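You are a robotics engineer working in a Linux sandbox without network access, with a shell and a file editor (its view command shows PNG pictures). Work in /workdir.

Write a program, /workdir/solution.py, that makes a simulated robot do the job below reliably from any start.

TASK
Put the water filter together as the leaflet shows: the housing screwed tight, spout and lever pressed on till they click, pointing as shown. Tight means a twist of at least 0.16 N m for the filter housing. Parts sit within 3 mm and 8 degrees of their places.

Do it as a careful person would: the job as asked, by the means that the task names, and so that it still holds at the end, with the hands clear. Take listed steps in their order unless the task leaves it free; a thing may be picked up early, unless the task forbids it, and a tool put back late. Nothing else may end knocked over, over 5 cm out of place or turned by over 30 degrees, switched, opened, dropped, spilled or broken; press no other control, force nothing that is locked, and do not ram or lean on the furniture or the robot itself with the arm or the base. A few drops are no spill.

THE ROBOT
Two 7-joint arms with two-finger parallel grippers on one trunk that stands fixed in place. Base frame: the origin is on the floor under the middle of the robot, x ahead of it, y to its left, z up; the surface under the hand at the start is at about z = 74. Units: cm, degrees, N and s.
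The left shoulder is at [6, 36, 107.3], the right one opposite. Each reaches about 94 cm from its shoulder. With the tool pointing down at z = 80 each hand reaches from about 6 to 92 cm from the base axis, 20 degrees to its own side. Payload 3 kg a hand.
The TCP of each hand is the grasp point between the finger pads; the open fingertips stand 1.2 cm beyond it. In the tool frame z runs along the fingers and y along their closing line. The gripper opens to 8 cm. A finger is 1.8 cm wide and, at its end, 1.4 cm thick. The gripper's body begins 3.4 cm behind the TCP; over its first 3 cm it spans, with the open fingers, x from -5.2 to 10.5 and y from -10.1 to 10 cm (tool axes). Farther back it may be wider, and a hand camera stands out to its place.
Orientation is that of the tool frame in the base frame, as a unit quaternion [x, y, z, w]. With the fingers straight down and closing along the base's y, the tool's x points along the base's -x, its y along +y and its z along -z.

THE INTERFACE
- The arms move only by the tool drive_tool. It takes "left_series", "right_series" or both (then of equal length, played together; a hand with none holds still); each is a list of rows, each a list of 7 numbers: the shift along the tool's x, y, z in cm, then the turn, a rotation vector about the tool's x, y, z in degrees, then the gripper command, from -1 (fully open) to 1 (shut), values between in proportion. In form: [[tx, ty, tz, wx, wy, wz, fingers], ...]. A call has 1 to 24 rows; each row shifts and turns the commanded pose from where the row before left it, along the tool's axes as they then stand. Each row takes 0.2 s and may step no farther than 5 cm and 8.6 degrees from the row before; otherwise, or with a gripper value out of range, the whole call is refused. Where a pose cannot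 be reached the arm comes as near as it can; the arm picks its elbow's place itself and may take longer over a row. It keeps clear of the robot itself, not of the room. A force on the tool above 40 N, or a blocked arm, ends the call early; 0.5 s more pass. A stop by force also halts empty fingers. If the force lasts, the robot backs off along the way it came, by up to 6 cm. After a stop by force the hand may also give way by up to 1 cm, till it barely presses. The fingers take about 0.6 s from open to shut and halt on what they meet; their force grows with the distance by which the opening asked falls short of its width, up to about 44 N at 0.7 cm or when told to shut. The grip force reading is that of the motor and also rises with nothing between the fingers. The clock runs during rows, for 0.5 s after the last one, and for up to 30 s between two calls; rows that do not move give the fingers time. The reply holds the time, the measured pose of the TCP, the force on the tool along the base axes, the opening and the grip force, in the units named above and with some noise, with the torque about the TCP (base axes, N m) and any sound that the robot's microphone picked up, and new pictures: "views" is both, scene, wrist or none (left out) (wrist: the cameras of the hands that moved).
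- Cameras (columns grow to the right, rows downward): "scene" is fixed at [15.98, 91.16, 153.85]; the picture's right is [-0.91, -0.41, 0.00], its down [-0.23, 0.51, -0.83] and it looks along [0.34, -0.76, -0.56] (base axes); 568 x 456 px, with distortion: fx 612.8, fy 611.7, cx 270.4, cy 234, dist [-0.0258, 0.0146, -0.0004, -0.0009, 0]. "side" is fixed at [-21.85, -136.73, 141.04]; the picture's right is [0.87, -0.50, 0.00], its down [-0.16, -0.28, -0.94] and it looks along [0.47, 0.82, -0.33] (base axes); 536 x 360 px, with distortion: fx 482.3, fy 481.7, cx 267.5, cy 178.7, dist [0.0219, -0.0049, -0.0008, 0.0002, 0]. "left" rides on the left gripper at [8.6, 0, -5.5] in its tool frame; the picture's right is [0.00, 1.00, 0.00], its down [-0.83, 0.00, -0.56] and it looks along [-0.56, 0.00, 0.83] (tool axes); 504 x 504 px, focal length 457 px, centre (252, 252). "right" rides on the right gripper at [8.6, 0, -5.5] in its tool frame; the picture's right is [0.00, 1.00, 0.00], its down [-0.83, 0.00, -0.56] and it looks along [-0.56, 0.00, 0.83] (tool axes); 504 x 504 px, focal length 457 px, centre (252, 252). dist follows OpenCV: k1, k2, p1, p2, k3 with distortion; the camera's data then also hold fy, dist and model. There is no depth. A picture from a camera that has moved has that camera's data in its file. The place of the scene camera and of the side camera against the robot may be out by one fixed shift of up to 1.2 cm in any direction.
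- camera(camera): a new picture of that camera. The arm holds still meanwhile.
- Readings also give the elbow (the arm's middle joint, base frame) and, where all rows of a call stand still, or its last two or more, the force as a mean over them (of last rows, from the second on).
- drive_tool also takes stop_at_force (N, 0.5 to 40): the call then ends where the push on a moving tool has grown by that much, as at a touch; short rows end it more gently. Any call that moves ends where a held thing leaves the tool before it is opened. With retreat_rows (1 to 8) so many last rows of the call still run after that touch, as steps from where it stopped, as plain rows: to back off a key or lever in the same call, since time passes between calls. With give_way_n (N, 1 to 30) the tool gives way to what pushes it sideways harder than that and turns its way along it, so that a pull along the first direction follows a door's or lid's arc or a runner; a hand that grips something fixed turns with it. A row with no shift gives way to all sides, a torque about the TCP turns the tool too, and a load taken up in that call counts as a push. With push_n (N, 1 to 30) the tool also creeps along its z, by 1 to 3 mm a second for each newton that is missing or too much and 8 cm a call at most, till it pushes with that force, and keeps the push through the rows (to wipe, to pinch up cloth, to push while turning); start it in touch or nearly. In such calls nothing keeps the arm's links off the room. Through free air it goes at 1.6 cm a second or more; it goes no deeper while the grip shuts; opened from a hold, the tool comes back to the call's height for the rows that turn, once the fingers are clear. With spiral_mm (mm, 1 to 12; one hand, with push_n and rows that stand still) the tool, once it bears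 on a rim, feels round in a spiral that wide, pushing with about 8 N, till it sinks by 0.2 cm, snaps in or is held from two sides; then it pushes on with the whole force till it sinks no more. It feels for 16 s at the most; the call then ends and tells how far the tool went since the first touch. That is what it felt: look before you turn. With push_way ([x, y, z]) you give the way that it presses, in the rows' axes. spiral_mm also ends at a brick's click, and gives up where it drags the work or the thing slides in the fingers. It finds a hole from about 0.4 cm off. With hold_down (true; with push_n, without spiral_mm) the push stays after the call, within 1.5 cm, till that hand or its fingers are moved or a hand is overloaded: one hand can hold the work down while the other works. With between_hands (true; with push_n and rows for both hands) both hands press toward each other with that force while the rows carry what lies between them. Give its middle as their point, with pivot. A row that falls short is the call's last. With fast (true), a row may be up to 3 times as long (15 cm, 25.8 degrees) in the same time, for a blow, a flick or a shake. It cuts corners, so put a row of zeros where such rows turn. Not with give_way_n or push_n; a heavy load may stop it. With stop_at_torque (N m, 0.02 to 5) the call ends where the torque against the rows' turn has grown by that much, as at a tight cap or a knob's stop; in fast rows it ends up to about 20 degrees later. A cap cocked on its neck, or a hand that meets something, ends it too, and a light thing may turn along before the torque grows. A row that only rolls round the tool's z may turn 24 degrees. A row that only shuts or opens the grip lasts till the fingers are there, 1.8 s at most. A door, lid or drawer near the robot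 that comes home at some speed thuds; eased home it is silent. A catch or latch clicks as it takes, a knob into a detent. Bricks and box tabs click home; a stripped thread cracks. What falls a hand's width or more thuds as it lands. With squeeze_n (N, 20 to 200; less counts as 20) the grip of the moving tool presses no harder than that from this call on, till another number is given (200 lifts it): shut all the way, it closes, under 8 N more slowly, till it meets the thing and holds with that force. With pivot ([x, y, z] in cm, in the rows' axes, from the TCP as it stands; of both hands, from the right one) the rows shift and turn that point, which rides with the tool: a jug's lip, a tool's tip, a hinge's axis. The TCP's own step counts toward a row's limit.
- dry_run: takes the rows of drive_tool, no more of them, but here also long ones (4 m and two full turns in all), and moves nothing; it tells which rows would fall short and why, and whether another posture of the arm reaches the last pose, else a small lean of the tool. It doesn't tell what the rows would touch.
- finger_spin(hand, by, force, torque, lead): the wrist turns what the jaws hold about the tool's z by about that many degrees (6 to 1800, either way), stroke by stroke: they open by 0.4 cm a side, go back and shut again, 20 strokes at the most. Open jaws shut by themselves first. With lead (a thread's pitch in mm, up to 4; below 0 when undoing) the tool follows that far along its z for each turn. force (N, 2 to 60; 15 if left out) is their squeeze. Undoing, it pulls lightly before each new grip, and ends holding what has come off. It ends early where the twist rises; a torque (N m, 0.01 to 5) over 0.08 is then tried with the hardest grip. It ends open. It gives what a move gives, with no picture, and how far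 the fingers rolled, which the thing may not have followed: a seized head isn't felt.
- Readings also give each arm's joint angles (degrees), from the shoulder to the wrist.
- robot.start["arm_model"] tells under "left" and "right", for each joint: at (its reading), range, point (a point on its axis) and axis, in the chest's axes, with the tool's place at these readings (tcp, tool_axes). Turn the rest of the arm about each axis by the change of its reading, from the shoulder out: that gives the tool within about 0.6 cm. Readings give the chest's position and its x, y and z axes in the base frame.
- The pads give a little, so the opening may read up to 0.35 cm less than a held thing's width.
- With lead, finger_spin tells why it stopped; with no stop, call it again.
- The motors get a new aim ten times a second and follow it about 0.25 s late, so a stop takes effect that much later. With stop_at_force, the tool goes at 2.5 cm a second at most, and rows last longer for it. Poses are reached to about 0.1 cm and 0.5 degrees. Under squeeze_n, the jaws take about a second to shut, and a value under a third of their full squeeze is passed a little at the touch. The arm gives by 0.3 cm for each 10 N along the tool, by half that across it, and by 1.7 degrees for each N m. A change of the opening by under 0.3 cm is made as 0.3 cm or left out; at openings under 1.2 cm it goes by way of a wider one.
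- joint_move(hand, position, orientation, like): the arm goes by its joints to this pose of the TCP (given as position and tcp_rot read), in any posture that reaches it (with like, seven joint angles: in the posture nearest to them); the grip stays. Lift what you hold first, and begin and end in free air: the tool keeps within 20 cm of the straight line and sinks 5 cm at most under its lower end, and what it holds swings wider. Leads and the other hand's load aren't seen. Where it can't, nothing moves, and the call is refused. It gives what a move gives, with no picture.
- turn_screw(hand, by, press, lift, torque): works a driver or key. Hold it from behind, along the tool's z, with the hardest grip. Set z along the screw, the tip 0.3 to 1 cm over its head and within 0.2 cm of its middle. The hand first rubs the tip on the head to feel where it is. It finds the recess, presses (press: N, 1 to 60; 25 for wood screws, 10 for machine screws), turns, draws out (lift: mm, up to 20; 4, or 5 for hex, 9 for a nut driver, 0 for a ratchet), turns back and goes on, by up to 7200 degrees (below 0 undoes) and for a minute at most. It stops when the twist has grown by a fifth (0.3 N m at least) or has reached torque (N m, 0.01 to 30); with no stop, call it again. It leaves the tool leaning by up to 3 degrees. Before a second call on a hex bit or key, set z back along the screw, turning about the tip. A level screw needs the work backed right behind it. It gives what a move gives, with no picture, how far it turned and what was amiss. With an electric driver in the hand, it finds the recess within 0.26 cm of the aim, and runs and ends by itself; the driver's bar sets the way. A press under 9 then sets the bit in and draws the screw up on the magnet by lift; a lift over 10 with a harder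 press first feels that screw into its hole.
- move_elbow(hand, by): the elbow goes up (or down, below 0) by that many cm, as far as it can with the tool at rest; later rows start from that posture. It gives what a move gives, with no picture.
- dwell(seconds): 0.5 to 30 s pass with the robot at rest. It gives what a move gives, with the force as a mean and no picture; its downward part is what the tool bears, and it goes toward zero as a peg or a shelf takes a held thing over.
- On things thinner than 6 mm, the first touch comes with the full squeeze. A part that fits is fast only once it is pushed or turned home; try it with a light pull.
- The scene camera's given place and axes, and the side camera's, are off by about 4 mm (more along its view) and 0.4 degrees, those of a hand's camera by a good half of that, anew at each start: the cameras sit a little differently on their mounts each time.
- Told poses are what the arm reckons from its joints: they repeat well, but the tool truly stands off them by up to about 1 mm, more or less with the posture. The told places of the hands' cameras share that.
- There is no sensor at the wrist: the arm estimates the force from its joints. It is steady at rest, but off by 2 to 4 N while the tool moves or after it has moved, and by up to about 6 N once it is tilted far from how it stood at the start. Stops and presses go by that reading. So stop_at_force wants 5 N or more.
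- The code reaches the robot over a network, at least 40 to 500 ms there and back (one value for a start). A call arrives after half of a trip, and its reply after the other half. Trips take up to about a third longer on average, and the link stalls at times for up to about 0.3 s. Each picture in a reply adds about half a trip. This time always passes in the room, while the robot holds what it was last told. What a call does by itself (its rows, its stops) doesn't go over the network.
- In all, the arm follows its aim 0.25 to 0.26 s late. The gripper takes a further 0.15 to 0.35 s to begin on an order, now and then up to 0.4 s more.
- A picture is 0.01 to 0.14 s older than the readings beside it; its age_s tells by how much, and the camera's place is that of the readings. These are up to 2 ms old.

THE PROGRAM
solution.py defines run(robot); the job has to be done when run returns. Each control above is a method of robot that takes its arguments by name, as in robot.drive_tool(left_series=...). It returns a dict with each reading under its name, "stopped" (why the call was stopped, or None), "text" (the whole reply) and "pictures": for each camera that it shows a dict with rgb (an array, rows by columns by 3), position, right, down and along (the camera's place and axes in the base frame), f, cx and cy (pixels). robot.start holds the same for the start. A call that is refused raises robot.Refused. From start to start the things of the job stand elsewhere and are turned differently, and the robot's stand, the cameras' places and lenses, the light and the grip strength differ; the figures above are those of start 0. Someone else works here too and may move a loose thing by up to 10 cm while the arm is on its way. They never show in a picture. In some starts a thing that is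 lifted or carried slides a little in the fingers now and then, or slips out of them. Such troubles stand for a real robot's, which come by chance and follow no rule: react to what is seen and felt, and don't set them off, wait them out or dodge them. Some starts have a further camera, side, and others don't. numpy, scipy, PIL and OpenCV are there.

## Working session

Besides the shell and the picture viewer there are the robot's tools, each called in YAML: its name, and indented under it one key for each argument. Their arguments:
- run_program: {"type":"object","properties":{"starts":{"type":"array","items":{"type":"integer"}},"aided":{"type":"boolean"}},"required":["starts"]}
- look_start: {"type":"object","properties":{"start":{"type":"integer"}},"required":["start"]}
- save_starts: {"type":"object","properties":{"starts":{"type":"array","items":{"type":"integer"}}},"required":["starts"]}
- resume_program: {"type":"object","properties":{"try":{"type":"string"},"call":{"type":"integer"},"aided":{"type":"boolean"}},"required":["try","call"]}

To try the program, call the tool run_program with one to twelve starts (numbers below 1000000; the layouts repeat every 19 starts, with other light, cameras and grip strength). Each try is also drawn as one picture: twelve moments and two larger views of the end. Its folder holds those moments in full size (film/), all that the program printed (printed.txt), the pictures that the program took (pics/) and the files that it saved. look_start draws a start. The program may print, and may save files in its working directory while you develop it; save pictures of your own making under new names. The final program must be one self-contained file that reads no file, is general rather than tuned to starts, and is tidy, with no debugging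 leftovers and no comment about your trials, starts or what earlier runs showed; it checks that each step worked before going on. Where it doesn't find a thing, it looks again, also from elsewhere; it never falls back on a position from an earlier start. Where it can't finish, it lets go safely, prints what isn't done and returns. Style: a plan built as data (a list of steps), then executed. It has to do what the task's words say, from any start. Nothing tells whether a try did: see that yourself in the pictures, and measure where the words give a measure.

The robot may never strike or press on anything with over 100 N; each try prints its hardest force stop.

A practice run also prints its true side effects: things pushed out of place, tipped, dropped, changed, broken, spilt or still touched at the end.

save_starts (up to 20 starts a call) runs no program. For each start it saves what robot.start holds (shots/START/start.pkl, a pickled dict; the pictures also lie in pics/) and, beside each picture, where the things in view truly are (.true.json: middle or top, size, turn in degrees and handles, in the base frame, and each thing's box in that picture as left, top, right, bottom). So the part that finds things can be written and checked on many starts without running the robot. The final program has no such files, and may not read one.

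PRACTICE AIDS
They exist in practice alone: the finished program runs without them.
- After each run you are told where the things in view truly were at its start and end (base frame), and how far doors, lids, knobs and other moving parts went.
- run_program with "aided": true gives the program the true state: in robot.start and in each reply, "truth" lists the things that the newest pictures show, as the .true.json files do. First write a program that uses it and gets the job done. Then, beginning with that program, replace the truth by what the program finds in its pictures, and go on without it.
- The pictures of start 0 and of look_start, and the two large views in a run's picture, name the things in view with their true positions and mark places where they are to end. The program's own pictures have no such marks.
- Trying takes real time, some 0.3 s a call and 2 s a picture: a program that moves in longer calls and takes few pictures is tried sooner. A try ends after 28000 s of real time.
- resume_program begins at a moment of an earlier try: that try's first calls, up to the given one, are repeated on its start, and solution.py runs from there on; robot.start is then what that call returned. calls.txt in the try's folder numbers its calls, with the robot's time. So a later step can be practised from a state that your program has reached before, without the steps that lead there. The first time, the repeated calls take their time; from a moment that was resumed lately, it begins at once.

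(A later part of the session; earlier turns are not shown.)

View /workdir/dev/m1.png

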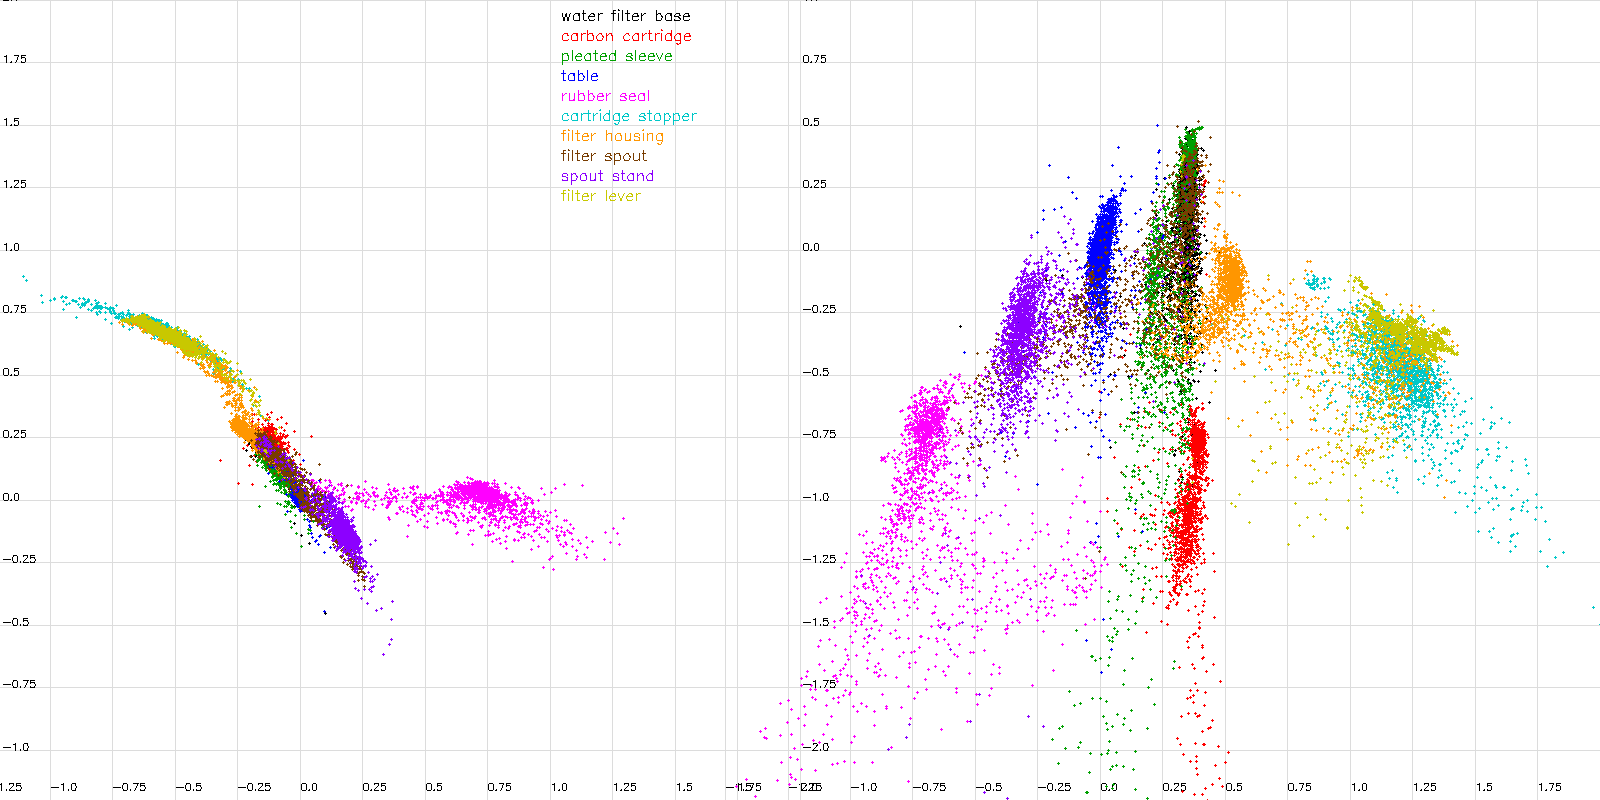

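```bash
cd /workdir/dev; ls -la . src; cat src/a_geometry.py src/b_solids.py src/c_chain.py
```

```text
.:
total 4084
drwxr-xr-x 3 agent agent    4096 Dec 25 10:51 .
drwxr-xr-x 7 agent agent    4096 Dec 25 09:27 ..
-rw-r--r-- 1 agent agent     963 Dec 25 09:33 c1.py
-rw-r--r-- 1 agent agent    2033 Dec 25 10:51 col.py
-rw-r--r-- 1 agent agent    5019 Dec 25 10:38 exp_head.py
-rw-r--r-- 1 agent agent     397 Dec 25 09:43 g1.py
-rw-r--r-- 1 agent agent    3840 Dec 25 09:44 g2.py
-rw-r--r-- 1 agent agent    1355 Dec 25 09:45 g3.py
-rw-r--r-- 1 agent agent    3538 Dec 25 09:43 geo.py
-rw-r--r-- 1 agent agent    1636 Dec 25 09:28 head0.py
-rw-r--r-- 1 agent agent 1150843 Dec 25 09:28 leaf_all.png
-rw-r--r-- 1 agent agent     522 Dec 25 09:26 list.py
-rw-r--r-- 1 agent agent   29256 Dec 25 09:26 list.txt
-rw-r--r-- 1 agent agent   83497 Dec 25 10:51 m1.png
-rw-r--r-- 1 agent agent 2810113 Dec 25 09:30 m2.png
-rw-r--r-- 1 agent agent     683 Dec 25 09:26 mont.py
-rw-r--r-- 1 agent agent     176 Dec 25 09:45 mountL1.npy
drwxr-xr-x 2 agent agent    4096 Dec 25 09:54 src
-rw-r--r-- 1 agent agent    1656 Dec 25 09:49 t1.py
-rw-r--r-- 1 agent agent    1603 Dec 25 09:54 t2.py
-rw-r--r-- 1 agent agent    1473 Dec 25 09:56 t3.py
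-rw-r--r-- 1 agent agent    2095 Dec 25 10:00 t4.py
-rw-r--r-- 1 agent agent     602 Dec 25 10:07 t5.py
-rw-r--r-- 1 agent agent    1029 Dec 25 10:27 t6.py
-rw-r--r-- 1 agent agent    3194 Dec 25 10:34 t7.py
-rw-r--r-- 1 agent agent    2187 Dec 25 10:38 t8.py
-rw-r--r-- 1 agent agent     843 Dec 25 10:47 t9.py

src:
total 28
drwxr-xr-x 2 agent agent 4096 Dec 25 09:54 .
drwxr-xr-x 3 agent agent 4096 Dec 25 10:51 ..
-rw-r--r-- 1 agent agent 2327 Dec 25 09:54 a_geometry.py
-rw-r--r-- 1 agent agent 4111 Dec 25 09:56 b_solids.py
-rw-r--r-- 1 agent agent 4405 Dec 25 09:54 c_chain.py
import itertools

import cv2
import numpy as np
from scipy.spatial.transform import Rotation

X, Y, Z = np.eye(3)


def unit(v):
    v = np.asarray(v, float)
    return v / np.maximum(np.linalg.norm(v, axis=-1, keepdims=True), 1e-12)


def frame(position=(0, 0, 0), rotation=np.eye(3)):
    pose = np.eye(4)
    pose[:3, :3], pose[:3, 3] = rotation, position
    return pose


def shift(x=0.0, y=0.0, z=0.0):
    return frame((x, y, z))


def turn(axis, degrees):
    return frame(rotation=Rotation.from_rotvec(np.radians(degrees) * np.asarray(axis, float)).as_matrix())


def inverse(pose):
    return frame(-pose[:3, :3].T @ pose[:3, 3], pose[:3, :3].T)


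def carry(pose, points):
    """The points of a frame, in the frame that it stands in."""
    return np.asarray(points, float) @ pose[:3, :3].T + pose[:3, 3]


def raised(pose, height):
    return shift(z=height) @ pose


def rotation_between(start, end):
    """Rotation vector in degrees, in the axes of start."""
    return np.degrees(Rotation.from_matrix(start[:3, :3].T @ end[:3, :3]).as_rotvec())


def distance(a, b):
    return float(np.linalg.norm(a[:3, 3] - b[:3, 3]))


def angle(a, b):
    return float(np.linalg.norm(rotation_between(a, b)))


def wrap(degrees):
    return (degrees + 180) % 360 - 180


def heading(pose):
    return float(np.degrees(np.arctan2(pose[1, 0], pose[0, 0])))


def lean(pose):
    """Degrees between the z of the pose and straight up."""
    return float(np.degrees(np.arccos(np.clip(pose[2, 2], -1, 1))))


def between(start, end, spin=0.0, stride=4.0, swing=7.5):
    """Poses on the straight way from start to end, `spin` degrees of the turn being about the vertical."""
    rest = rotation_between(start, turn(Z, -spin) @ end)
    count = int(max(np.ceil(distance(start, end) / stride), np.ceil((abs(spin) + np.linalg.norm(rest)) / swing), 1))
    return [frame(start[:3, 3] + (end[:3, 3] - start[:3, 3]) * part,
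                  (turn(Z, spin * part) @ start @ turn(rest, part))[:3, :3])
            for part in np.arange(1, count + 1) / count]


def spin_between(start, end):
    """The part of the turn from start to end that is about the vertical, in degrees."""
    q = Rotation.from_matrix(end[:3, :3] @ start[:3, :3].T).as_quat()
    return float(wrap(2 * np.degrees(np.arctan2(q[2], q[3]))))


DOWN = turn(Y, 180)


# ---------------------------------------------------------------- solids

class Tube:
    """A cylinder along the z of the frame `at`, hollow if it has a bore."""

    def __init__(self, radius, low, high, bore=0.0, at=np.eye(4)):
        self.radius, self.low, self.high, self.bore, self.at = radius, low, high, bore, at

    def gap(self, points):
        p = (points - self.at[:3, 3]) @ self.at[:3, :3]
        r = np.hypot(p[..., 0], p[..., 1])
        side = np.maximum(r - self.radius, self.bore - r) if self.bore else r - self.radius
        end = np.maximum(self.low - p[..., 2], p[..., 2] - self.high)
        return np.hypot(np.maximum(side, 0), np.maximum(end, 0)) + np.minimum(np.maximum(side, end), 0)

    def skin(self, spacing):
        rings = [(self.radius, z) for z in spread(self.low, self.high, spacing)]
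        rings += [(r, z) for r in spread(self.bore, self.radius, spacing)[:-1] for z in (self.low, self.high)]
        return carry(self.at, np.vstack([circle(r, z, int(6.3 * r / spacing) + 3) for r, z in rings]))

    def hull(self):
        return carry(self.at, np.vstack([circle(self.radius, z, 20) for z in (self.low, self.high)]))


class Box:
    """A box in the frame `at`; its edges along z are rounded by `corner`."""

    def __init__(self, low, high, corner=0.0, at=np.eye(4)):
        self.half = (np.array(high, float) - low) / 2
        self.corner, self.at = corner, at @ frame(self.half + low)

    def gap(self, points):
        p = np.abs((points - self.at[:3, 3]) @ self.at[:3, :3]) - self.half
        x, y, end = p[..., 0] + self.corner, p[..., 1] + self.corner, p[..., 2]
        side = np.hypot(np.maximum(x, 0), np.maximum(y, 0)) + np.minimum(np.maximum(x, y), 0) - self.corner
        return np.hypot(np.maximum(side, 0), np.maximum(end, 0)) + np.minimum(np.maximum(side, end), 0)

    def skin(self, spacing):
        grid = np.stack(np.meshgrid(*[spread(-h, h, spacing) for h in self.half]), -1).reshape(-1, 3)
        grid = carry(self.at, grid)
        return grid[np.abs(self.gap(grid)) < 0.3 * spacing * (self.corner > 0) + 1e-6]

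    def hull(self):
        return carry(self.at, np.vstack([rounded_outline(*self.half[:2], self.corner, z)
                                         for z in (-self.half[2], self.half[2])]))


def spread(low, high, spacing):
    return np.linspace(low, high, int(np.ceil(abs(high - low) / spacing)) + 1)


def circle(radius, z, count):
    a = (np.arange(count) + 0.5) * 2 * np.pi / count
    return np.column_stack([radius * np.cos(a), radius * np.sin(a), np.full(count, float(z))])


def rounded_outline(half_x, half_y, corner, z):
    return np.array([[sx * (half_x - corner) + corner * np.cos(a), sy * (half_y - corner) + corner * np.sin(a), z]
                     for k, (sx, sy) in enumerate([(1, 1), (-1, 1), (-1, -1), (1, -1)])
                     for a in np.radians(90 * k + np.arange(0, 91, 15))])


def rod(start, end, radius):
    way = np.subtract(end, start)
    rotation = Rotation.align_vectors([way], [Z])[0].as_matrix()
    return Tube(radius, 0, np.linalg.norm(way), at=frame(start, rotation))


def gap_to(solids, points):
    return np.min([solid.gap(points) for solid in solids], axis=0)


def skin_of(solids, spacing):
    return np.vstack([solid.skin(spacing) for solid in solids])


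def hull_of(solids):
    return np.vstack([solid.hull() for solid in solids])


def finger_solids(opening):
    half = opening / 2
    pad, root = ((-0.9, half, -0.7), (0.9, half + 1.4, 1.2)), ((-1.05, half + 0.8, -3.5), (1.05, half + 2.6, -0.7))
    return [Box(*corners, at=turn(Z, side)) for corners in (pad, root) for side in (0, 180)]


HAND_BODY = [
    Box((-2.0, -10.2, -5.5), (2.0, 10.2, -3.4)),
    Box((-2.5, -10.4, -8.0), (2.5, 10.4, -5.5), corner=1.0),
    Box((-3.2, -10.6, -12.5), (3.2, 10.6, -8.0), corner=2.5),
    Box((-5.3, -1.8, -8.3), (-2.0, 1.8, -4.3)),
    Box((-1.35, -1.45, -2.8), (1.35, 1.45, 0.0), at=shift(8.6, 0, -5.5) @ turn(Y, -34.2)),
    rod((9.0, 0, -6.9), (2.5, 0, -9.8), 0.7),
    Tube(4.8, -27.0, -10.0),
    Box((0, -3.2, -15.0), (9.4, 3.2, -10.8), at=turn(Z, 135)),
]


# ---------------------------------------------------------------- arm kinematics

class Chain:
    """The joints of one arm. All methods take a batch of postures or poses."""

    EASY = np.array([0.0, 10.0, 8.0, 110.0, 0.0, 60.0, -45.0])
    PULL = np.array([0.0, 0.0, 1.0, 0.0, 0.3, 0.0, 0.0])

    def __init__(self, model, chest):
        self.at = np.array(model["at"], float)
        self.low, self.high = np.array(model["range"], float).T
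        self.points = carry(chest, model["point"])
        self.axes = unit(np.array(model["axis"]) @ chest[:3, :3].T)
        self.tool = chest @ frame(model["tcp"], np.array(model["tool_axes"]).T)
        self.shoulder = self.points[0]

    def forward(self, joints):
        """Tool poses, and a point and the direction of each joint's axis."""
        moved = np.tile(np.eye(4), (len(joints), 1, 1))
        points, axes = [], []
        for k, change in enumerate(np.radians(joints - self.at).T):
            points.append(moved[:, :3, :3] @ self.points[k] + moved[:, :3, 3])
            axes.append(moved[:, :3, :3] @ self.axes[k])
            cross = np.cross(np.eye(3), self.axes[k])
            step = np.tile(np.eye(4), (len(joints), 1, 1))
            step[:, :3, :3] += np.multiply.outer(np.sin(change), cross)
            step[:, :3, :3] += np.multiply.outer(1 - np.cos(change), cross @ cross)
            step[:, :3, 3] = self.points[k] - step[:, :3, :3] @ self.points[k]
            moved = moved @ step
        return moved @ self.tool, np.stack(points, 1), np.stack(axes, 1)

    def solve(self, poses, joints, steps, pull=0.0):
        """Move the postures toward the poses. Gives them, and how many degrees each has to spare."""
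        for _ in range(steps):
            tool, points, axes = self.forward(joints)
            twist = Rotation.from_matrix(poses[:, :3, :3] @ tool[:, :3, :3].transpose(0, 2, 1)).as_rotvec()
            error = np.hstack([(poses[:, :3, 3] - tool[:, :3, 3]) / 30, twist])
            rate = np.concatenate([np.cross(axes, tool[:, None, :3, 3] - points) / 30, axes], 2).transpose(0, 2, 1)
            wish = np.radians(pull * self.PULL * (self.EASY - joints))[..., None]
            damped = rate @ rate.transpose(0, 2, 1) + 2e-3 * np.eye(6)
            change = wish + rate.transpose(0, 2, 1) @ np.linalg.solve(damped, error[..., None] - rate @ wish)
            change = np.degrees(change[..., 0])
            change /= np.maximum(np.abs(change).max(1, keepdims=True) / 25, 1)
            joints = np.clip(joints + change, self.low, self.high)
        spare = np.minimum(joints - self.low, self.high - joints)
        spare[:, 3] = np.minimum(joints[:, 3] - 32, 2 * (self.high[3] - joints[:, 3]))
        return joints, np.where(np.linalg.norm(error, axis=1) < 0.02, spare.min(1), -90.0)

    def postures(self, poses):
        """The elbow-up posture for each pose, and its degrees to spare."""
        poses = np.asarray(poses)
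        joints = np.tile(self.EASY, (len(poses), 1))
        reach = poses[:, :3, 3] - 20 * poses[:, :3, 2] - self.shoulder
        joints[:, 0] = np.degrees(np.arctan2(reach[:, 1], reach[:, 0])) * np.sign(self.axes[0][2])
        tool, _, axes = self.forward(joints)
        left_over = Rotation.from_matrix(poses[:, :3, :3] @ tool[:, :3, :3].transpose(0, 2, 1)).as_quat()
        roll = 2 * np.degrees(np.arctan2((left_over[:, :3] * axes[:, 6]).sum(1), left_over[:, 3]))
        joints[:, 6] = np.clip(joints[:, 6] + wrap(roll), self.low[6], self.high[6])
        joints, _ = self.solve(poses, joints, 14, pull=0.4)
        return self.solve(poses, joints, 3)

    def follow(self, path, joints):
        """The postures along a path from the given one, and the least degrees to spare at each."""
        postures, spares, joints = [], [], np.array([joints], float)
        for pose in path:
            joints, spare = self.solve(pose[None], joints, 3)
            postures.append(joints[0])
            spares.append(spare[0])
        return np.array(postures), np.array(spares)

    def balls(self, joints):
        """Centres of balls that cover the forearm and the wrist, in each posture."""
        _, points, axes = self.forward(joints)
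        elbow, wrist = points[:, 3], points[:, 5]
        along = [wrist + (elbow - wrist) * part for part in (0.0, 0.2, 0.4, 0.6, 0.8, 1.0)]
        return np.stack(along + [wrist + side * axes[:, 5] for side in (-5.0, 5.0)], 1)
```

```bash
cd /workdir/dev; cat exp_head.py; cat geo.py; cat col.py; cat list.txt | head -60
```

```text
import pickle
np.set_printoptions(precision=2,suppress=True,linewidth=190)
ARCH=[(2.7-2.7*np.cos(a),0,8.6+2.7*np.sin(a)) for a in np.radians(np.arange(0,181,30))]
SOL={'rubber seal':[Tube(1.3,0,1.2,.63)],'carbon cartridge':[Tube(1.7,0,7.3,.65)],'pleated sleeve':[Tube(2.5,0,8.4,1.78)],
 'cartridge stopper':[Tube(.55,0,1),Tube(2.4,1,1.35),Tube(.9,1.35,2.6)],
 'filter housing':[Tube(3.6,0,1.4,3.1),Tube(3.5,1.4,11,3.1),Tube(1.9,11,13)],
 'filter spout':[Tube(.5,0,1.6),Tube(.95,1.6,3.1),Tube(.45,3.1,8.6)]+[rod(a,b,.45) for a,b in zip(ARCH,ARCH[1:]+[(5.4,0,7.3)])],
 'filter lever':[Tube(1.25,0,1.8),Box((-.3,-3.35,.7),(.3,-1,1.8))],
 'water filter base':[Box((-8.4,-5.3,0),(8.4,5.3,2.6),4.9),Tube(3,2.6,3.8,2.7,shift(-3.3)),Tube(.6,2.6,5.8,0,shift(-3.3)),Tube(1.1,2.6,4.6,.55,shift(5.2,1.8)),Tube(.3,2.6,4,0,shift(4.5,-2.6))],
 'spout stand':[Box((-7,-3,0),(7,3,1.1)),Tube(1.3,1.1,2.7,.6,shift(2)),Tube(1.3,1.1,2.7,.6,shift(-4.3))],
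 'leaflet':[Box((-21,-.3,0),(21,1.0,30.5),at=shift(0,-9.6)@turn(X,-30))]}
CEN={'rubber seal':(0,0,.6),'carbon cartridge':(0,0,3.65),'pleated sleeve':(0,0,4.2),'cartridge stopper':(0,0,1.3),'filter housing':(0,0,6.5),'filter spout':(2.45,0,5.87),'filter lever':(0,-1.05,.9),'water filter base':(0,.9,2.9),'spout stand':(0,0,1.35),'leaflet':(0,0,13.25)}
def true_poses(truth):
    out={}
    for t in truth:
        if t['name'] in SOL and (t['name']!='leaflet' or abs(t['centre'][1])<25):
            out[t['name']]=frame(t['centre'])@turn(Z,t['yaw'])@turn(Y,t['tilt'])@frame(-np.array(CEN[t['name']]))
    return out
LOG=[]
class Arm:
    def __init__(s,robot,side):
        s.robot,s.side=robot,side;st=robot.start
        s.chain=Chain(st.get('arm_model',MODEL[0])[side],MODEL[1]);s.absorb(st);s.aim=s.pose;s.grip=-1.;s.load=[]
    def absorb(s,o):
        s.reply=o;s.pose=frame(o[s.side+'_position'],Rotation.from_quat(o[s.side+'_tcp_rot']).as_matrix())
        s.joints=np.array(o[s.side+'_joint angles']);s.width=o[s.side+'_width'];s.force=np.array(o[s.side+'_contact_force']);s.torque=np.array(o[s.side+'_wrist_torque'])
    def say(s,tag):
        o=s.reply;extra=[l for l in o['text'].split('\n') if not l.startswith(('left_','right_','chest','time_s'))]
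        print(f"{tag} t={o['time_s']} {s.side[0]} p{s.pose[:3,3]} e{s.pose[:3,3]-s.aim[:3,3]} w{s.width} g{o[s.side+'_gripper_force']} F{s.force} T{s.torque}",' | '.join(extra)[:400])
    def play(s,path,**kw):
        for i in range(0,len(path),24):
            rows=[]
            for p in path[i:i+24]:
                rows.append([*map(float,(inverse(s.aim)@p)[:3,3]),*map(float,rotation_between(s.aim,p)),s.grip]);s.aim=p
            s.absorb(s.robot.drive_tool(**{s.side+'_series':rows},**kw))
            if s.reply['stopped'] or 'push_n' in kw: s.aim=s.pose
            if s.reply['stopped']: return s.reply['stopped']
    def line(s,goal,stride=4,**kw): return s.play(between(s.aim,goal,0,stride),**kw)
    def jaws(s,w,**kw): s.grip=float(np.clip(1-w/4,-1,1)); s.play([s.aim],**kw); s.play([s.aim]*2)
    def snap(s,name):
        o=s.robot.camera(camera=s.side);LOG.append((name,s.side,{k:v for k,v in s.reply.items() if k not in('pictures','text')}|{'truth':o.get('truth'),'aim':s.aim},o['pictures'][s.side]));return o
    def clear(s,poses,cloud,w,load=()):
        sol=HAND_BODY+finger_solids(w)+list(load);hull=hull_of(HAND_BODY+finger_solids(w));out=[]
        for p in poses:
            q=carry(inverse(p),cloud);q=q[(abs(q[:,:2])<15).all(1)&(q[:,2]<(16 if load else 4))]
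            out.append(min(gap_to(sol,q).min() if len(q) else 3,3,carry(p,hull)[:,2].min()-74+.6))
        return np.array(out)
    def travel(s,goal,cloud):
        sp=spin_between(s.aim,goal)
        for h in range(0,32,3):
            top=max(s.aim[2,3],goal[2,3])+h;a=raised(s.aim,top-s.aim[2,3]);b=raised(goal,top-goal[2,3])
            for spin in(sp,sp-360*np.sign(sp)):
                mid=between(a,b,spin);path=between(s.aim,a)+mid+between(b,goal)
                if s.chain.follow(path,s.joints)[1][2:].min()>2 and s.clear(mid[:-1],cloud,s.width,s.load).min(initial=3)>.9:
                    r=s.play(path)
                    if r or distance(s.pose,goal)>2: s.say('TRAVEL FAIL');raise RuntimeError
                    return
        raise RuntimeError('no way')
    def park(s,cloud): s.travel(shift(38,52*(1 if s.side=='left' else -1),108)@DOWN,cloud)
MODEL=[]
def setup(robot):
    st=robot.start
    if 'arm_model' not in st: st=pickle.load(open('/workdir/shots/1/start.pkl','rb'))
    MODEL.extend([st['arm_model'],frame(st['chest position'],np.array(st['chest axes']).T)])
    return {h:Arm(robot,h) for h in('left','right')}
def cloud_of(W,skip=()): return np.vstack([carry(p,skin_of(SOL[n],1.5 if n=='leaflet' else .6)) for n,p in W.items() if n not in skip])
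def grip(p,spin=0,tilt=0): return frame(p)@turn(Z,spin)@DOWN@turn(Y,tilt)@shift(z=-.3)
def best(arm,poses,cloud,w):
    sp=arm.chain.postures(poses)[1];cl=arm.clear(poses,cloud,w)
    return np.minimum(sp,40)/40+np.minimum(cl,2)-100*((sp<6)|(cl<.3))
import numpy as np, cv2, pickle
from scipy.spatial.transform import Rotation as Rot
from scipy.optimize import least_squares
from scipy.ndimage import map_coordinates
from PIL import Image
np.set_printoptions(precision=3,suppress=True,linewidth=170)
def Rz(a): return Rot.from_euler('z',a,degrees=True).as_matrix()
class V:
    def __init__(s,name,h,st,pic):
        s.name=name;s.h=h;s.st=st;s.rgb=pic['rgb'];s.p0=np.array(pic['position']);s.R0=Rot.from_matrix(np.array([pic['right'],pic['down'],pic['along']]).T).as_matrix();s.f=pic['f'];s.c=np.array([pic['cx'],pic['cy']])-0.5
        s.img=cv2.GaussianBlur(s.rgb.astype(np.float32),(0,0),0.6); s.set(np.zeros(6))
    def set(s,m):
        s.p=s.p0+s.R0@m[:3]; s.R=s.R0@Rot.from_rotvec(np.radians(m[3:])).as_matrix()
    def proj(s,P):
        q=(P-s.p)@s.R; return q[...,:2]/q[...,2:]*s.f+s.c
    def plane(s,uv,z):
        d=np.concatenate([(np.array(uv)-s.c)/s.f,np.ones(np.shape(uv)[:-1]+(1,))],-1)@s.R.T
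        return s.p+d*((z-s.p[2])/d[...,2:])
    def ortho(s,o,R,xr,yr,ppc=40):
        xs=np.arange(*xr,1/ppc);ys=np.arange(yr[1],yr[0],-1/ppc);X,Y=np.meshgrid(xs,ys)
        P=o+X[...,None]*R[:,0]+Y[...,None]*R[:,1];uv=s.proj(P).astype(np.float32)
        im=cv2.remap(s.rgb,uv[...,0],uv[...,1],cv2.INTER_CUBIC)
        ov=im.copy()
        for x in range(int(np.ceil(xr[0])),int(xr[1])+1):
            u=int(round((x-xr[0])*ppc));cv2.line(ov,(u,0),(u,len(ys)),(255,0,255),1);cv2.putText(im,str(x),(u+2,12),0,.4,(255,255,0))
        for y in range(int(np.ceil(yr[0])),int(yr[1])+1):
            u=int(round((yr[1]-y)*ppc));cv2.line(ov,(0,u),(len(xs),u),(255,0,255),1);cv2.putText(im,str(y),(2,u-2),0,.4,(255,255,0))
        return cv2.addWeighted(im,.75,ov,.25,0)
def load(f): return [V(*x) for x in pickle.load(open(f,'rb'))]
def tile(ims,cols,out):
    h=max(i.shape[0] for i in ims);w=max(i.shape[1] for i in ims);M=np.zeros((h*((len(ims)+cols-1)//cols),w*cols,3),np.uint8)
    for k,i in enumerate(ims): M[(k//cols)*h:(k//cols)*h+i.shape[0],(k%cols)*w:(k%cols)*w+i.shape[1]]=i
    Image.fromarray(M).save(out)
def edges(v,P,T,w):
    uv=v.proj(P);t=v.proj(P+1e-3*T)-uv;t/=np.linalg.norm(t,axis=1)[:,None]+1e-12;n=np.c_[t[:,1],-t[:,0]]
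    s=np.arange(-w-1,w+1.01,.5)
    pr=0
    for k in(-1,0,1):
        q=(uv[:,None]+s[None,:,None]*n[:,None]+k*t[:,None])
        pr=pr+np.stack([map_coordinates(v.img[...,c],[q[...,1],q[...,0]],order=1,mode='nearest') for c in range(3)],-1)/3
    g=np.linalg.norm(pr[:,2:]-pr[:,:-2],axis=2);s=s[1:-1]
    pk=(g[:,1:-1]>g[:,:-2])&(g[:,1:-1]>=g[:,2:]);sc=np.where(pk,g[:,1:-1]*np.exp(-.5*(s[1:-1]/(.6*w))**2),0)
    i=sc.argmax(1)+1;r=np.arange(len(P));a,b,c=g[r,i-1],g[r,i],g[r,i+1]
    d=s[i]+.25*(a-c)/np.minimum(a-2*b+c,-1e-6)
    ok=(sc.max(1)>4)&(uv>3).all(1)&(uv<500).all(1)
    return uv+d[:,None]*n,n,ok,b
def circ(c,r,n=60,R=np.eye(3),a0=0,a1=360):
    a=np.radians(a0+(np.arange(n)+.5)*(a1-a0)/n);u=np.cos(a)[:,None]*R[:,0]+np.sin(a)[:,None]*R[:,1];t=-np.sin(a)[:,None]*R[:,0]+np.cos(a)[:,None]*R[:,1]
    return np.array(c)+r*u,t,u
def draw(v,P,box=None,k=3,ok=None):
    uv=v.proj(P)
    if box is None: box=[int(max(0,uv[:,0].min()-15)),int(max(0,uv[:,1].min()-15)),int(min(504,uv[:,0].max()+15)),int(min(504,uv[:,1].max()+15))]
    im=cv2.resize(v.rgb[box[1]:box[3],box[0]:box[2]],None,fx=k,fy=k,interpolation=cv2.INTER_CUBIC)
    for j,q in enumerate(uv): cv2.circle(im,tuple(np.round(((q-box[:2]+.5)*k-.5)*16).astype(int)),14,(0,255,0) if ok is None or ok[j] else (255,0,255),-1,cv2.LINE_AA,4)
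    return im[::-1,::-1]
import sys,glob,pickle
exec(''.join(open('dev/'+f).read() for f in('src/a_geometry.py','src/b_solids.py','src/c_chain.py','exp_head.py')))
sys.path.insert(0,'dev')
from geo import load,tile
D={}
for d in sorted(glob.glob('runs/017_*')):
    vs=load(d+'/log.pkl');T={}
    for v in vs: T.update(true_poses(v.st['truth']))
    out=[]
    for v in vs:
        L=np.log(cv2.GaussianBlur(v.rgb.astype(np.float32),(0,0),1.0)+4)
        u=L[...,0]-L[...,1];w=L[...,2]-L[...,1]
        m=(w<-.15)&(u>0)&(u<.3)&(w>-.7)&(u<-w*.9)
        t=np.median(L[m],0);out.append([t[0]-t[1],t[2]-t[1],np.exp(t[1])])
        L=L-t
        lab=np.zeros((504,504),np.uint8)
        for k,(n,p) in enumerate(T.items()):
            M=np.zeros((504,504),np.uint8)
            for s in SOL[n]:
                q=v.proj(carry(p,s.hull()));
                if n!='leaflet': cv2.fillConvexPoly(M,cv2.convexHull(np.round(q).astype(np.int32)),1)
            M=cv2.erode(M,np.ones((5,5) if 'spout' in n else (7,7)));M[380:]=0
            if M.sum()>10: x=L[M>0];D.setdefault(n,[]).append(x[np.random.choice(len(x),40)])
        x=L[m];D.setdefault('table',[]).append(x[np.random.choice(len(x),40)])
    print(d[-2:],np.array(out).T.round(2).tolist())

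im=np.full((800,1600,3),255,np.uint8);C=[(0,0,0),(255,0,0),(0,160,0),(0,0,255),(255,0,255),(0,200,200),(255,150,0),(120,60,0),(140,0,255),(200,200,0)]
for g in np.arange(-1.5,2.01,.25):
    for o in(0,800): cv2.line(im,(o+int(300+g*250),0),(o+int(300+g*250),799),(220,220,220));cv2.putText(im,str(g),(o+int(300+g*250),790),0,.35,(0,0,0))
    cv2.line(im,(0,int(500-g*250)),(1599,int(500-g*250)),(220,220,220));cv2.putText(im,str(g),(2,int(500-g*250)),0,.35,(0,0,0));cv2.putText(im,str(g-1),(802,int(500-g*250)),0,.35,(0,0,0))
for k,(n,x) in enumerate(D.items()):
    x=np.vstack(x);cv2.putText(im,n,(560,20+20*k),0,.5,C[k])
    for p in x: cv2.circle(im,(int(300+(p[0]-p[1])*250),int(500-(p[2]-p[1])*250)),1,C[k],-1);cv2.circle(im,(int(1100+(p[2]-p[0])*250),int(250-p[1]*250)),1,C[k],-1)
tile([im],1,'dev/m1.png')
== 0 [65.71, 16.07, 99.87] [50.8, -33.09, 99.15] scene [ 15.98  91.16 153.85] ['scene', 'right', 'left', 'side']
    water filter base        [65.0, -3.1, 76.9] [16.8, 12.4, 5.8] -177.0 0 [74.0, 79.8] 
    rubber seal              [57.9, -19.3, 74.6] [2.6, 2.6, 1.2] 9.0 0 [74.0, 75.2] 
    carbon cartridge         [52.9, 12.5, 77.6] [3.4, 3.4, 7.3] 59.0 0 [74.0, 81.3] 
    pleated sleeve           [53.6, 21.9, 78.2] [5.0, 5.0, 8.4] 71.0 0 [74.0, 82.4] 
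    cartridge stopper        [40.0, -17.3, 75.3] [4.8, 4.8, 2.6] -10.0 0 [74.0, 76.6] 
    filter housing           [69.0, -21.6, 77.6] [7.2, 7.2, 13.0] 28.0 90 [74.0, 81.2] 
    filter spout             [50.9, -25.1, 81.1] [6.8, 1.9, 11.7] -60.0 3 [75.1, 87.0] 
    filter lever             [48.4, -2.5, 74.9] [2.5, 4.6, 1.8] -171.0 0 [74.0, 75.8] 
    divider                  [46.5, -47.9, 77.0] [4.5, 0.3, 4.1] -180.0 0 [75.0, 79.1] 
    spout stand              [48.6, -21.0, 75.3] [14.0, 6.0, 2.7] -60.0 0 [74.0, 76.7] 
    upper tier               [62.5, -45.0, 75.6] [16.6, 5.2, 3.2] -180.0 0 [74.0, 77.2] 
    divider                  [46.5, -52.1, 77.0] [4.5, 0.3, 4.1] -180.0 0 [75.0, 79.1] 
    divider rack             [46.5, -50.0, 75.1] [7.4, 6.8, 2.2] -90.0 0 [74.0, 76.2] 
    sesame brittle packet    [53.5, 36.8, 75.3] [10.5, 4.8, 2.6] -2.0 0 [74.0, 76.6] 
    inner lid                [62.5, -54.5, 74.9] [17.2, 5.8, 1.8] -180.0 0 [74.0, 75.8] 
    leaflet                  [88.7, -6.1, 87.3] [42.0, 19.3, 26.5] -97.0 0 [74.0, 100.5] 
== 1 [65.02, 21.03, 103.29] [49.46, -27.95, 109.37] scene [  5.2  -61.61 143.66] ['scene', 'right', 'left', 'side']
    water filter base        [53.6, 5.1, 76.9] [16.8, 12.4, 5.8] -115.0 0 [74.0, 79.8] 
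    rubber seal              [37.3, 25.8, 74.6] [2.6, 2.6, 1.2] -2.0 0 [74.0, 75.2] 
    carbon cartridge         [28.8, 12.6, 77.6] [3.4, 3.4, 7.3] 120.0 0 [74.0, 81.3] 
    pleated sleeve           [55.8, 27.7, 78.2] [5.0, 5.0, 8.4] -58.0 0 [74.0, 82.4] 
    cartridge stopper        [51.5, -22.8, 75.3] [4.8, 4.8, 2.6] 180.0 0 [74.0, 76.6] 
    filter housing           [32.8, 0.0, 77.6] [7.2, 7.2, 13.0] 42.0 90 [74.0, 81.2] 
    filter spout             [37.2, -26.1, 81.1] [6.8, 1.9, 11.7] -89.0 3 [75.1, 87.0] 
    filter lever             [38.1, 19.1, 74.9] [2.5, 4.6, 1.8] 124.0 0 [74.0, 75.8] 
    upper tier               [52.5, -40.0, 75.6] [16.6, 5.2, 3.2] -180.0 0 [74.0, 77.2] 
    spout stand              [37.1, -21.4, 75.3] [14.0, 6.0, 2.7] -89.0 0 [74.0, 76.7] 
    leaflet                  [76.7, -8.2, 87.3] [42.0, 19.3, 26.5] -88.0 0 [74.0, 100.5] 
    divider                  [36.5, -42.9, 77.0] [4.5, 0.3, 4.1] -180.0 0 [75.0, 79.1] 
    divider rack             [36.5, -45.0, 75.1] [7.4, 6.8, 2.2] -90.0 0 [74.0, 76.2] 
    sesame brittle packet    [43.5, 41.8, 75.3] [10.5, 4.8, 2.6] -2.0 0 [74.0, 76.6] 
    inner lid                [52.5, -49.5, 74.9] [17.2, 5.8, 1.8] -180.0 0 [74.0, 75.8] 
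== 2 [49.09, 16.2, 99.2] [47.49, -23.82, 106.3] scene [ 24.55 -93.85 156.23] ['scene', 'right', 'left', 'side']
    water filter base        [69.7, 3.2, 76.9] [16.8, 12.4, 5.8] -103.0 0 [74.0, 79.8] 
    rubber seal              [63.3, -12.3, 74.6] [2.6, 2.6, 1.2] 93.0 0 [74.0, 75.2] 
    carbon cartridge         [43.8, 18.8, 77.6] [3.4, 3.4, 7.3] 153.0 0 [74.0, 81.3] 
    pleated sleeve           [55.4, 17.8, 78.2] [5.0, 5.0, 8.4] 6.0 0 [74.0, 82.4] 
    cartridge stopper        [62.0, -25.0, 75.3] [4.8, 4.8, 2.6] 39.0 0 [74.0, 76.6] 
    filter housing           [50.8, -1.7, 77.6] [7.2, 7.2, 13.0] 40.0 90 [74.0, 81.2] 
    filter spout             [49.3, -25.0, 81.1] [6.8, 1.9, 11.7] -74.0 3 [75.1, 87.0] 
    filter lever             [56.4, 24.9, 74.9] [2.5, 4.6, 1.8] 0.0 0 [74.0, 75.8] 
    spout stand              [48.0, -20.5, 75.3] [14.0, 6.0, 2.7] -74.0 0 [74.0, 76.7] 
    divider                  [51.5, -42.9, 77.0] [4.5, 0.3, 4.1] -180.0 0 [75.0, 79.1] 
    sesame brittle packet    [58.5, 41.8, 75.3] [10.5, 4.8, 2.6] -2.0 0 [74.0, 76.6] 
    divider                  [51.5, -47.1, 77.0] [4.5, 0.3, 4.1] -180.0 0 [75.0, 79.1] 
    divider rack             [51.5, -45.0, 75.1] [7.4, 6.8, 2.2] -90.0 0 [74.0, 76.2] 
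    upper tier               [67.5, -40.0, 75.6] [16.6, 5.2, 3.2] -180.0 0 [74.0, 77.2] 
    teal mailer right inner wall [53.5, 51.9, 74.1] None None None None {'handles': [[53.5, 50.0, 74.1]], 'moves': 'turns', 'axis': [-1.0, 0.0, 0.0], 'pivot': [53.5, 54.5, 74.1], 'now': 0.0, 'shut_open': [90.0, 0.0]}
== 3 [50.58, 35.89, 108.94] [54.52, -17.82, 100.6] scene [ -4.88  95.64 150.72] ['scene', 'right', 'left', 'side']
    water filter base        [53.5, 11.3, 76.9] [16.8, 12.4, 5.8] 80.0 0 [74.0, 79.8] 
    rubber seal              [35.9, -11.3, 74.6] [2.6, 2.6, 1.2] 140.0 0 [74.0, 75.2] 
    carbon cartridge         [39.0, 16.3, 77.6] [3.4, 3.4, 7.3] 84.0 0 [74.0, 81.3] 
    pleated sleeve           [48.5, 26.6, 78.2] [5.0, 5.0, 8.4] -161.0 0 [74.0, 82.4] 
    cartridge stopper        [37.3, 1.6, 75.3] [4.8, 4.8, 2.6] -55.0 0 [74.0, 76.6] 
    filter housing           [55.6, -12.8, 77.6] [7.2, 7.2, 13.0] -127.0 90 [74.0, 81.2] 
    filter spout             [43.3, -11.4, 81.1] [6.8, 1.9, 11.7] -86.0 3 [75.1, 87.0] 
    filter lever             [40.9, 33.9, 74.9] [2.5, 4.6, 1.8] 42.0 0 [74.0, 75.8] 
    upper tier               [57.5, -30.0, 75.6] [16.6, 5.2, 3.2] -180.0 0 [74.0, 77.2] 
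    spout stand              [43.0, -6.7, 75.3] [14.0, 6.0, 2.7] -86.0 0 [74.0, 76.7] 
```

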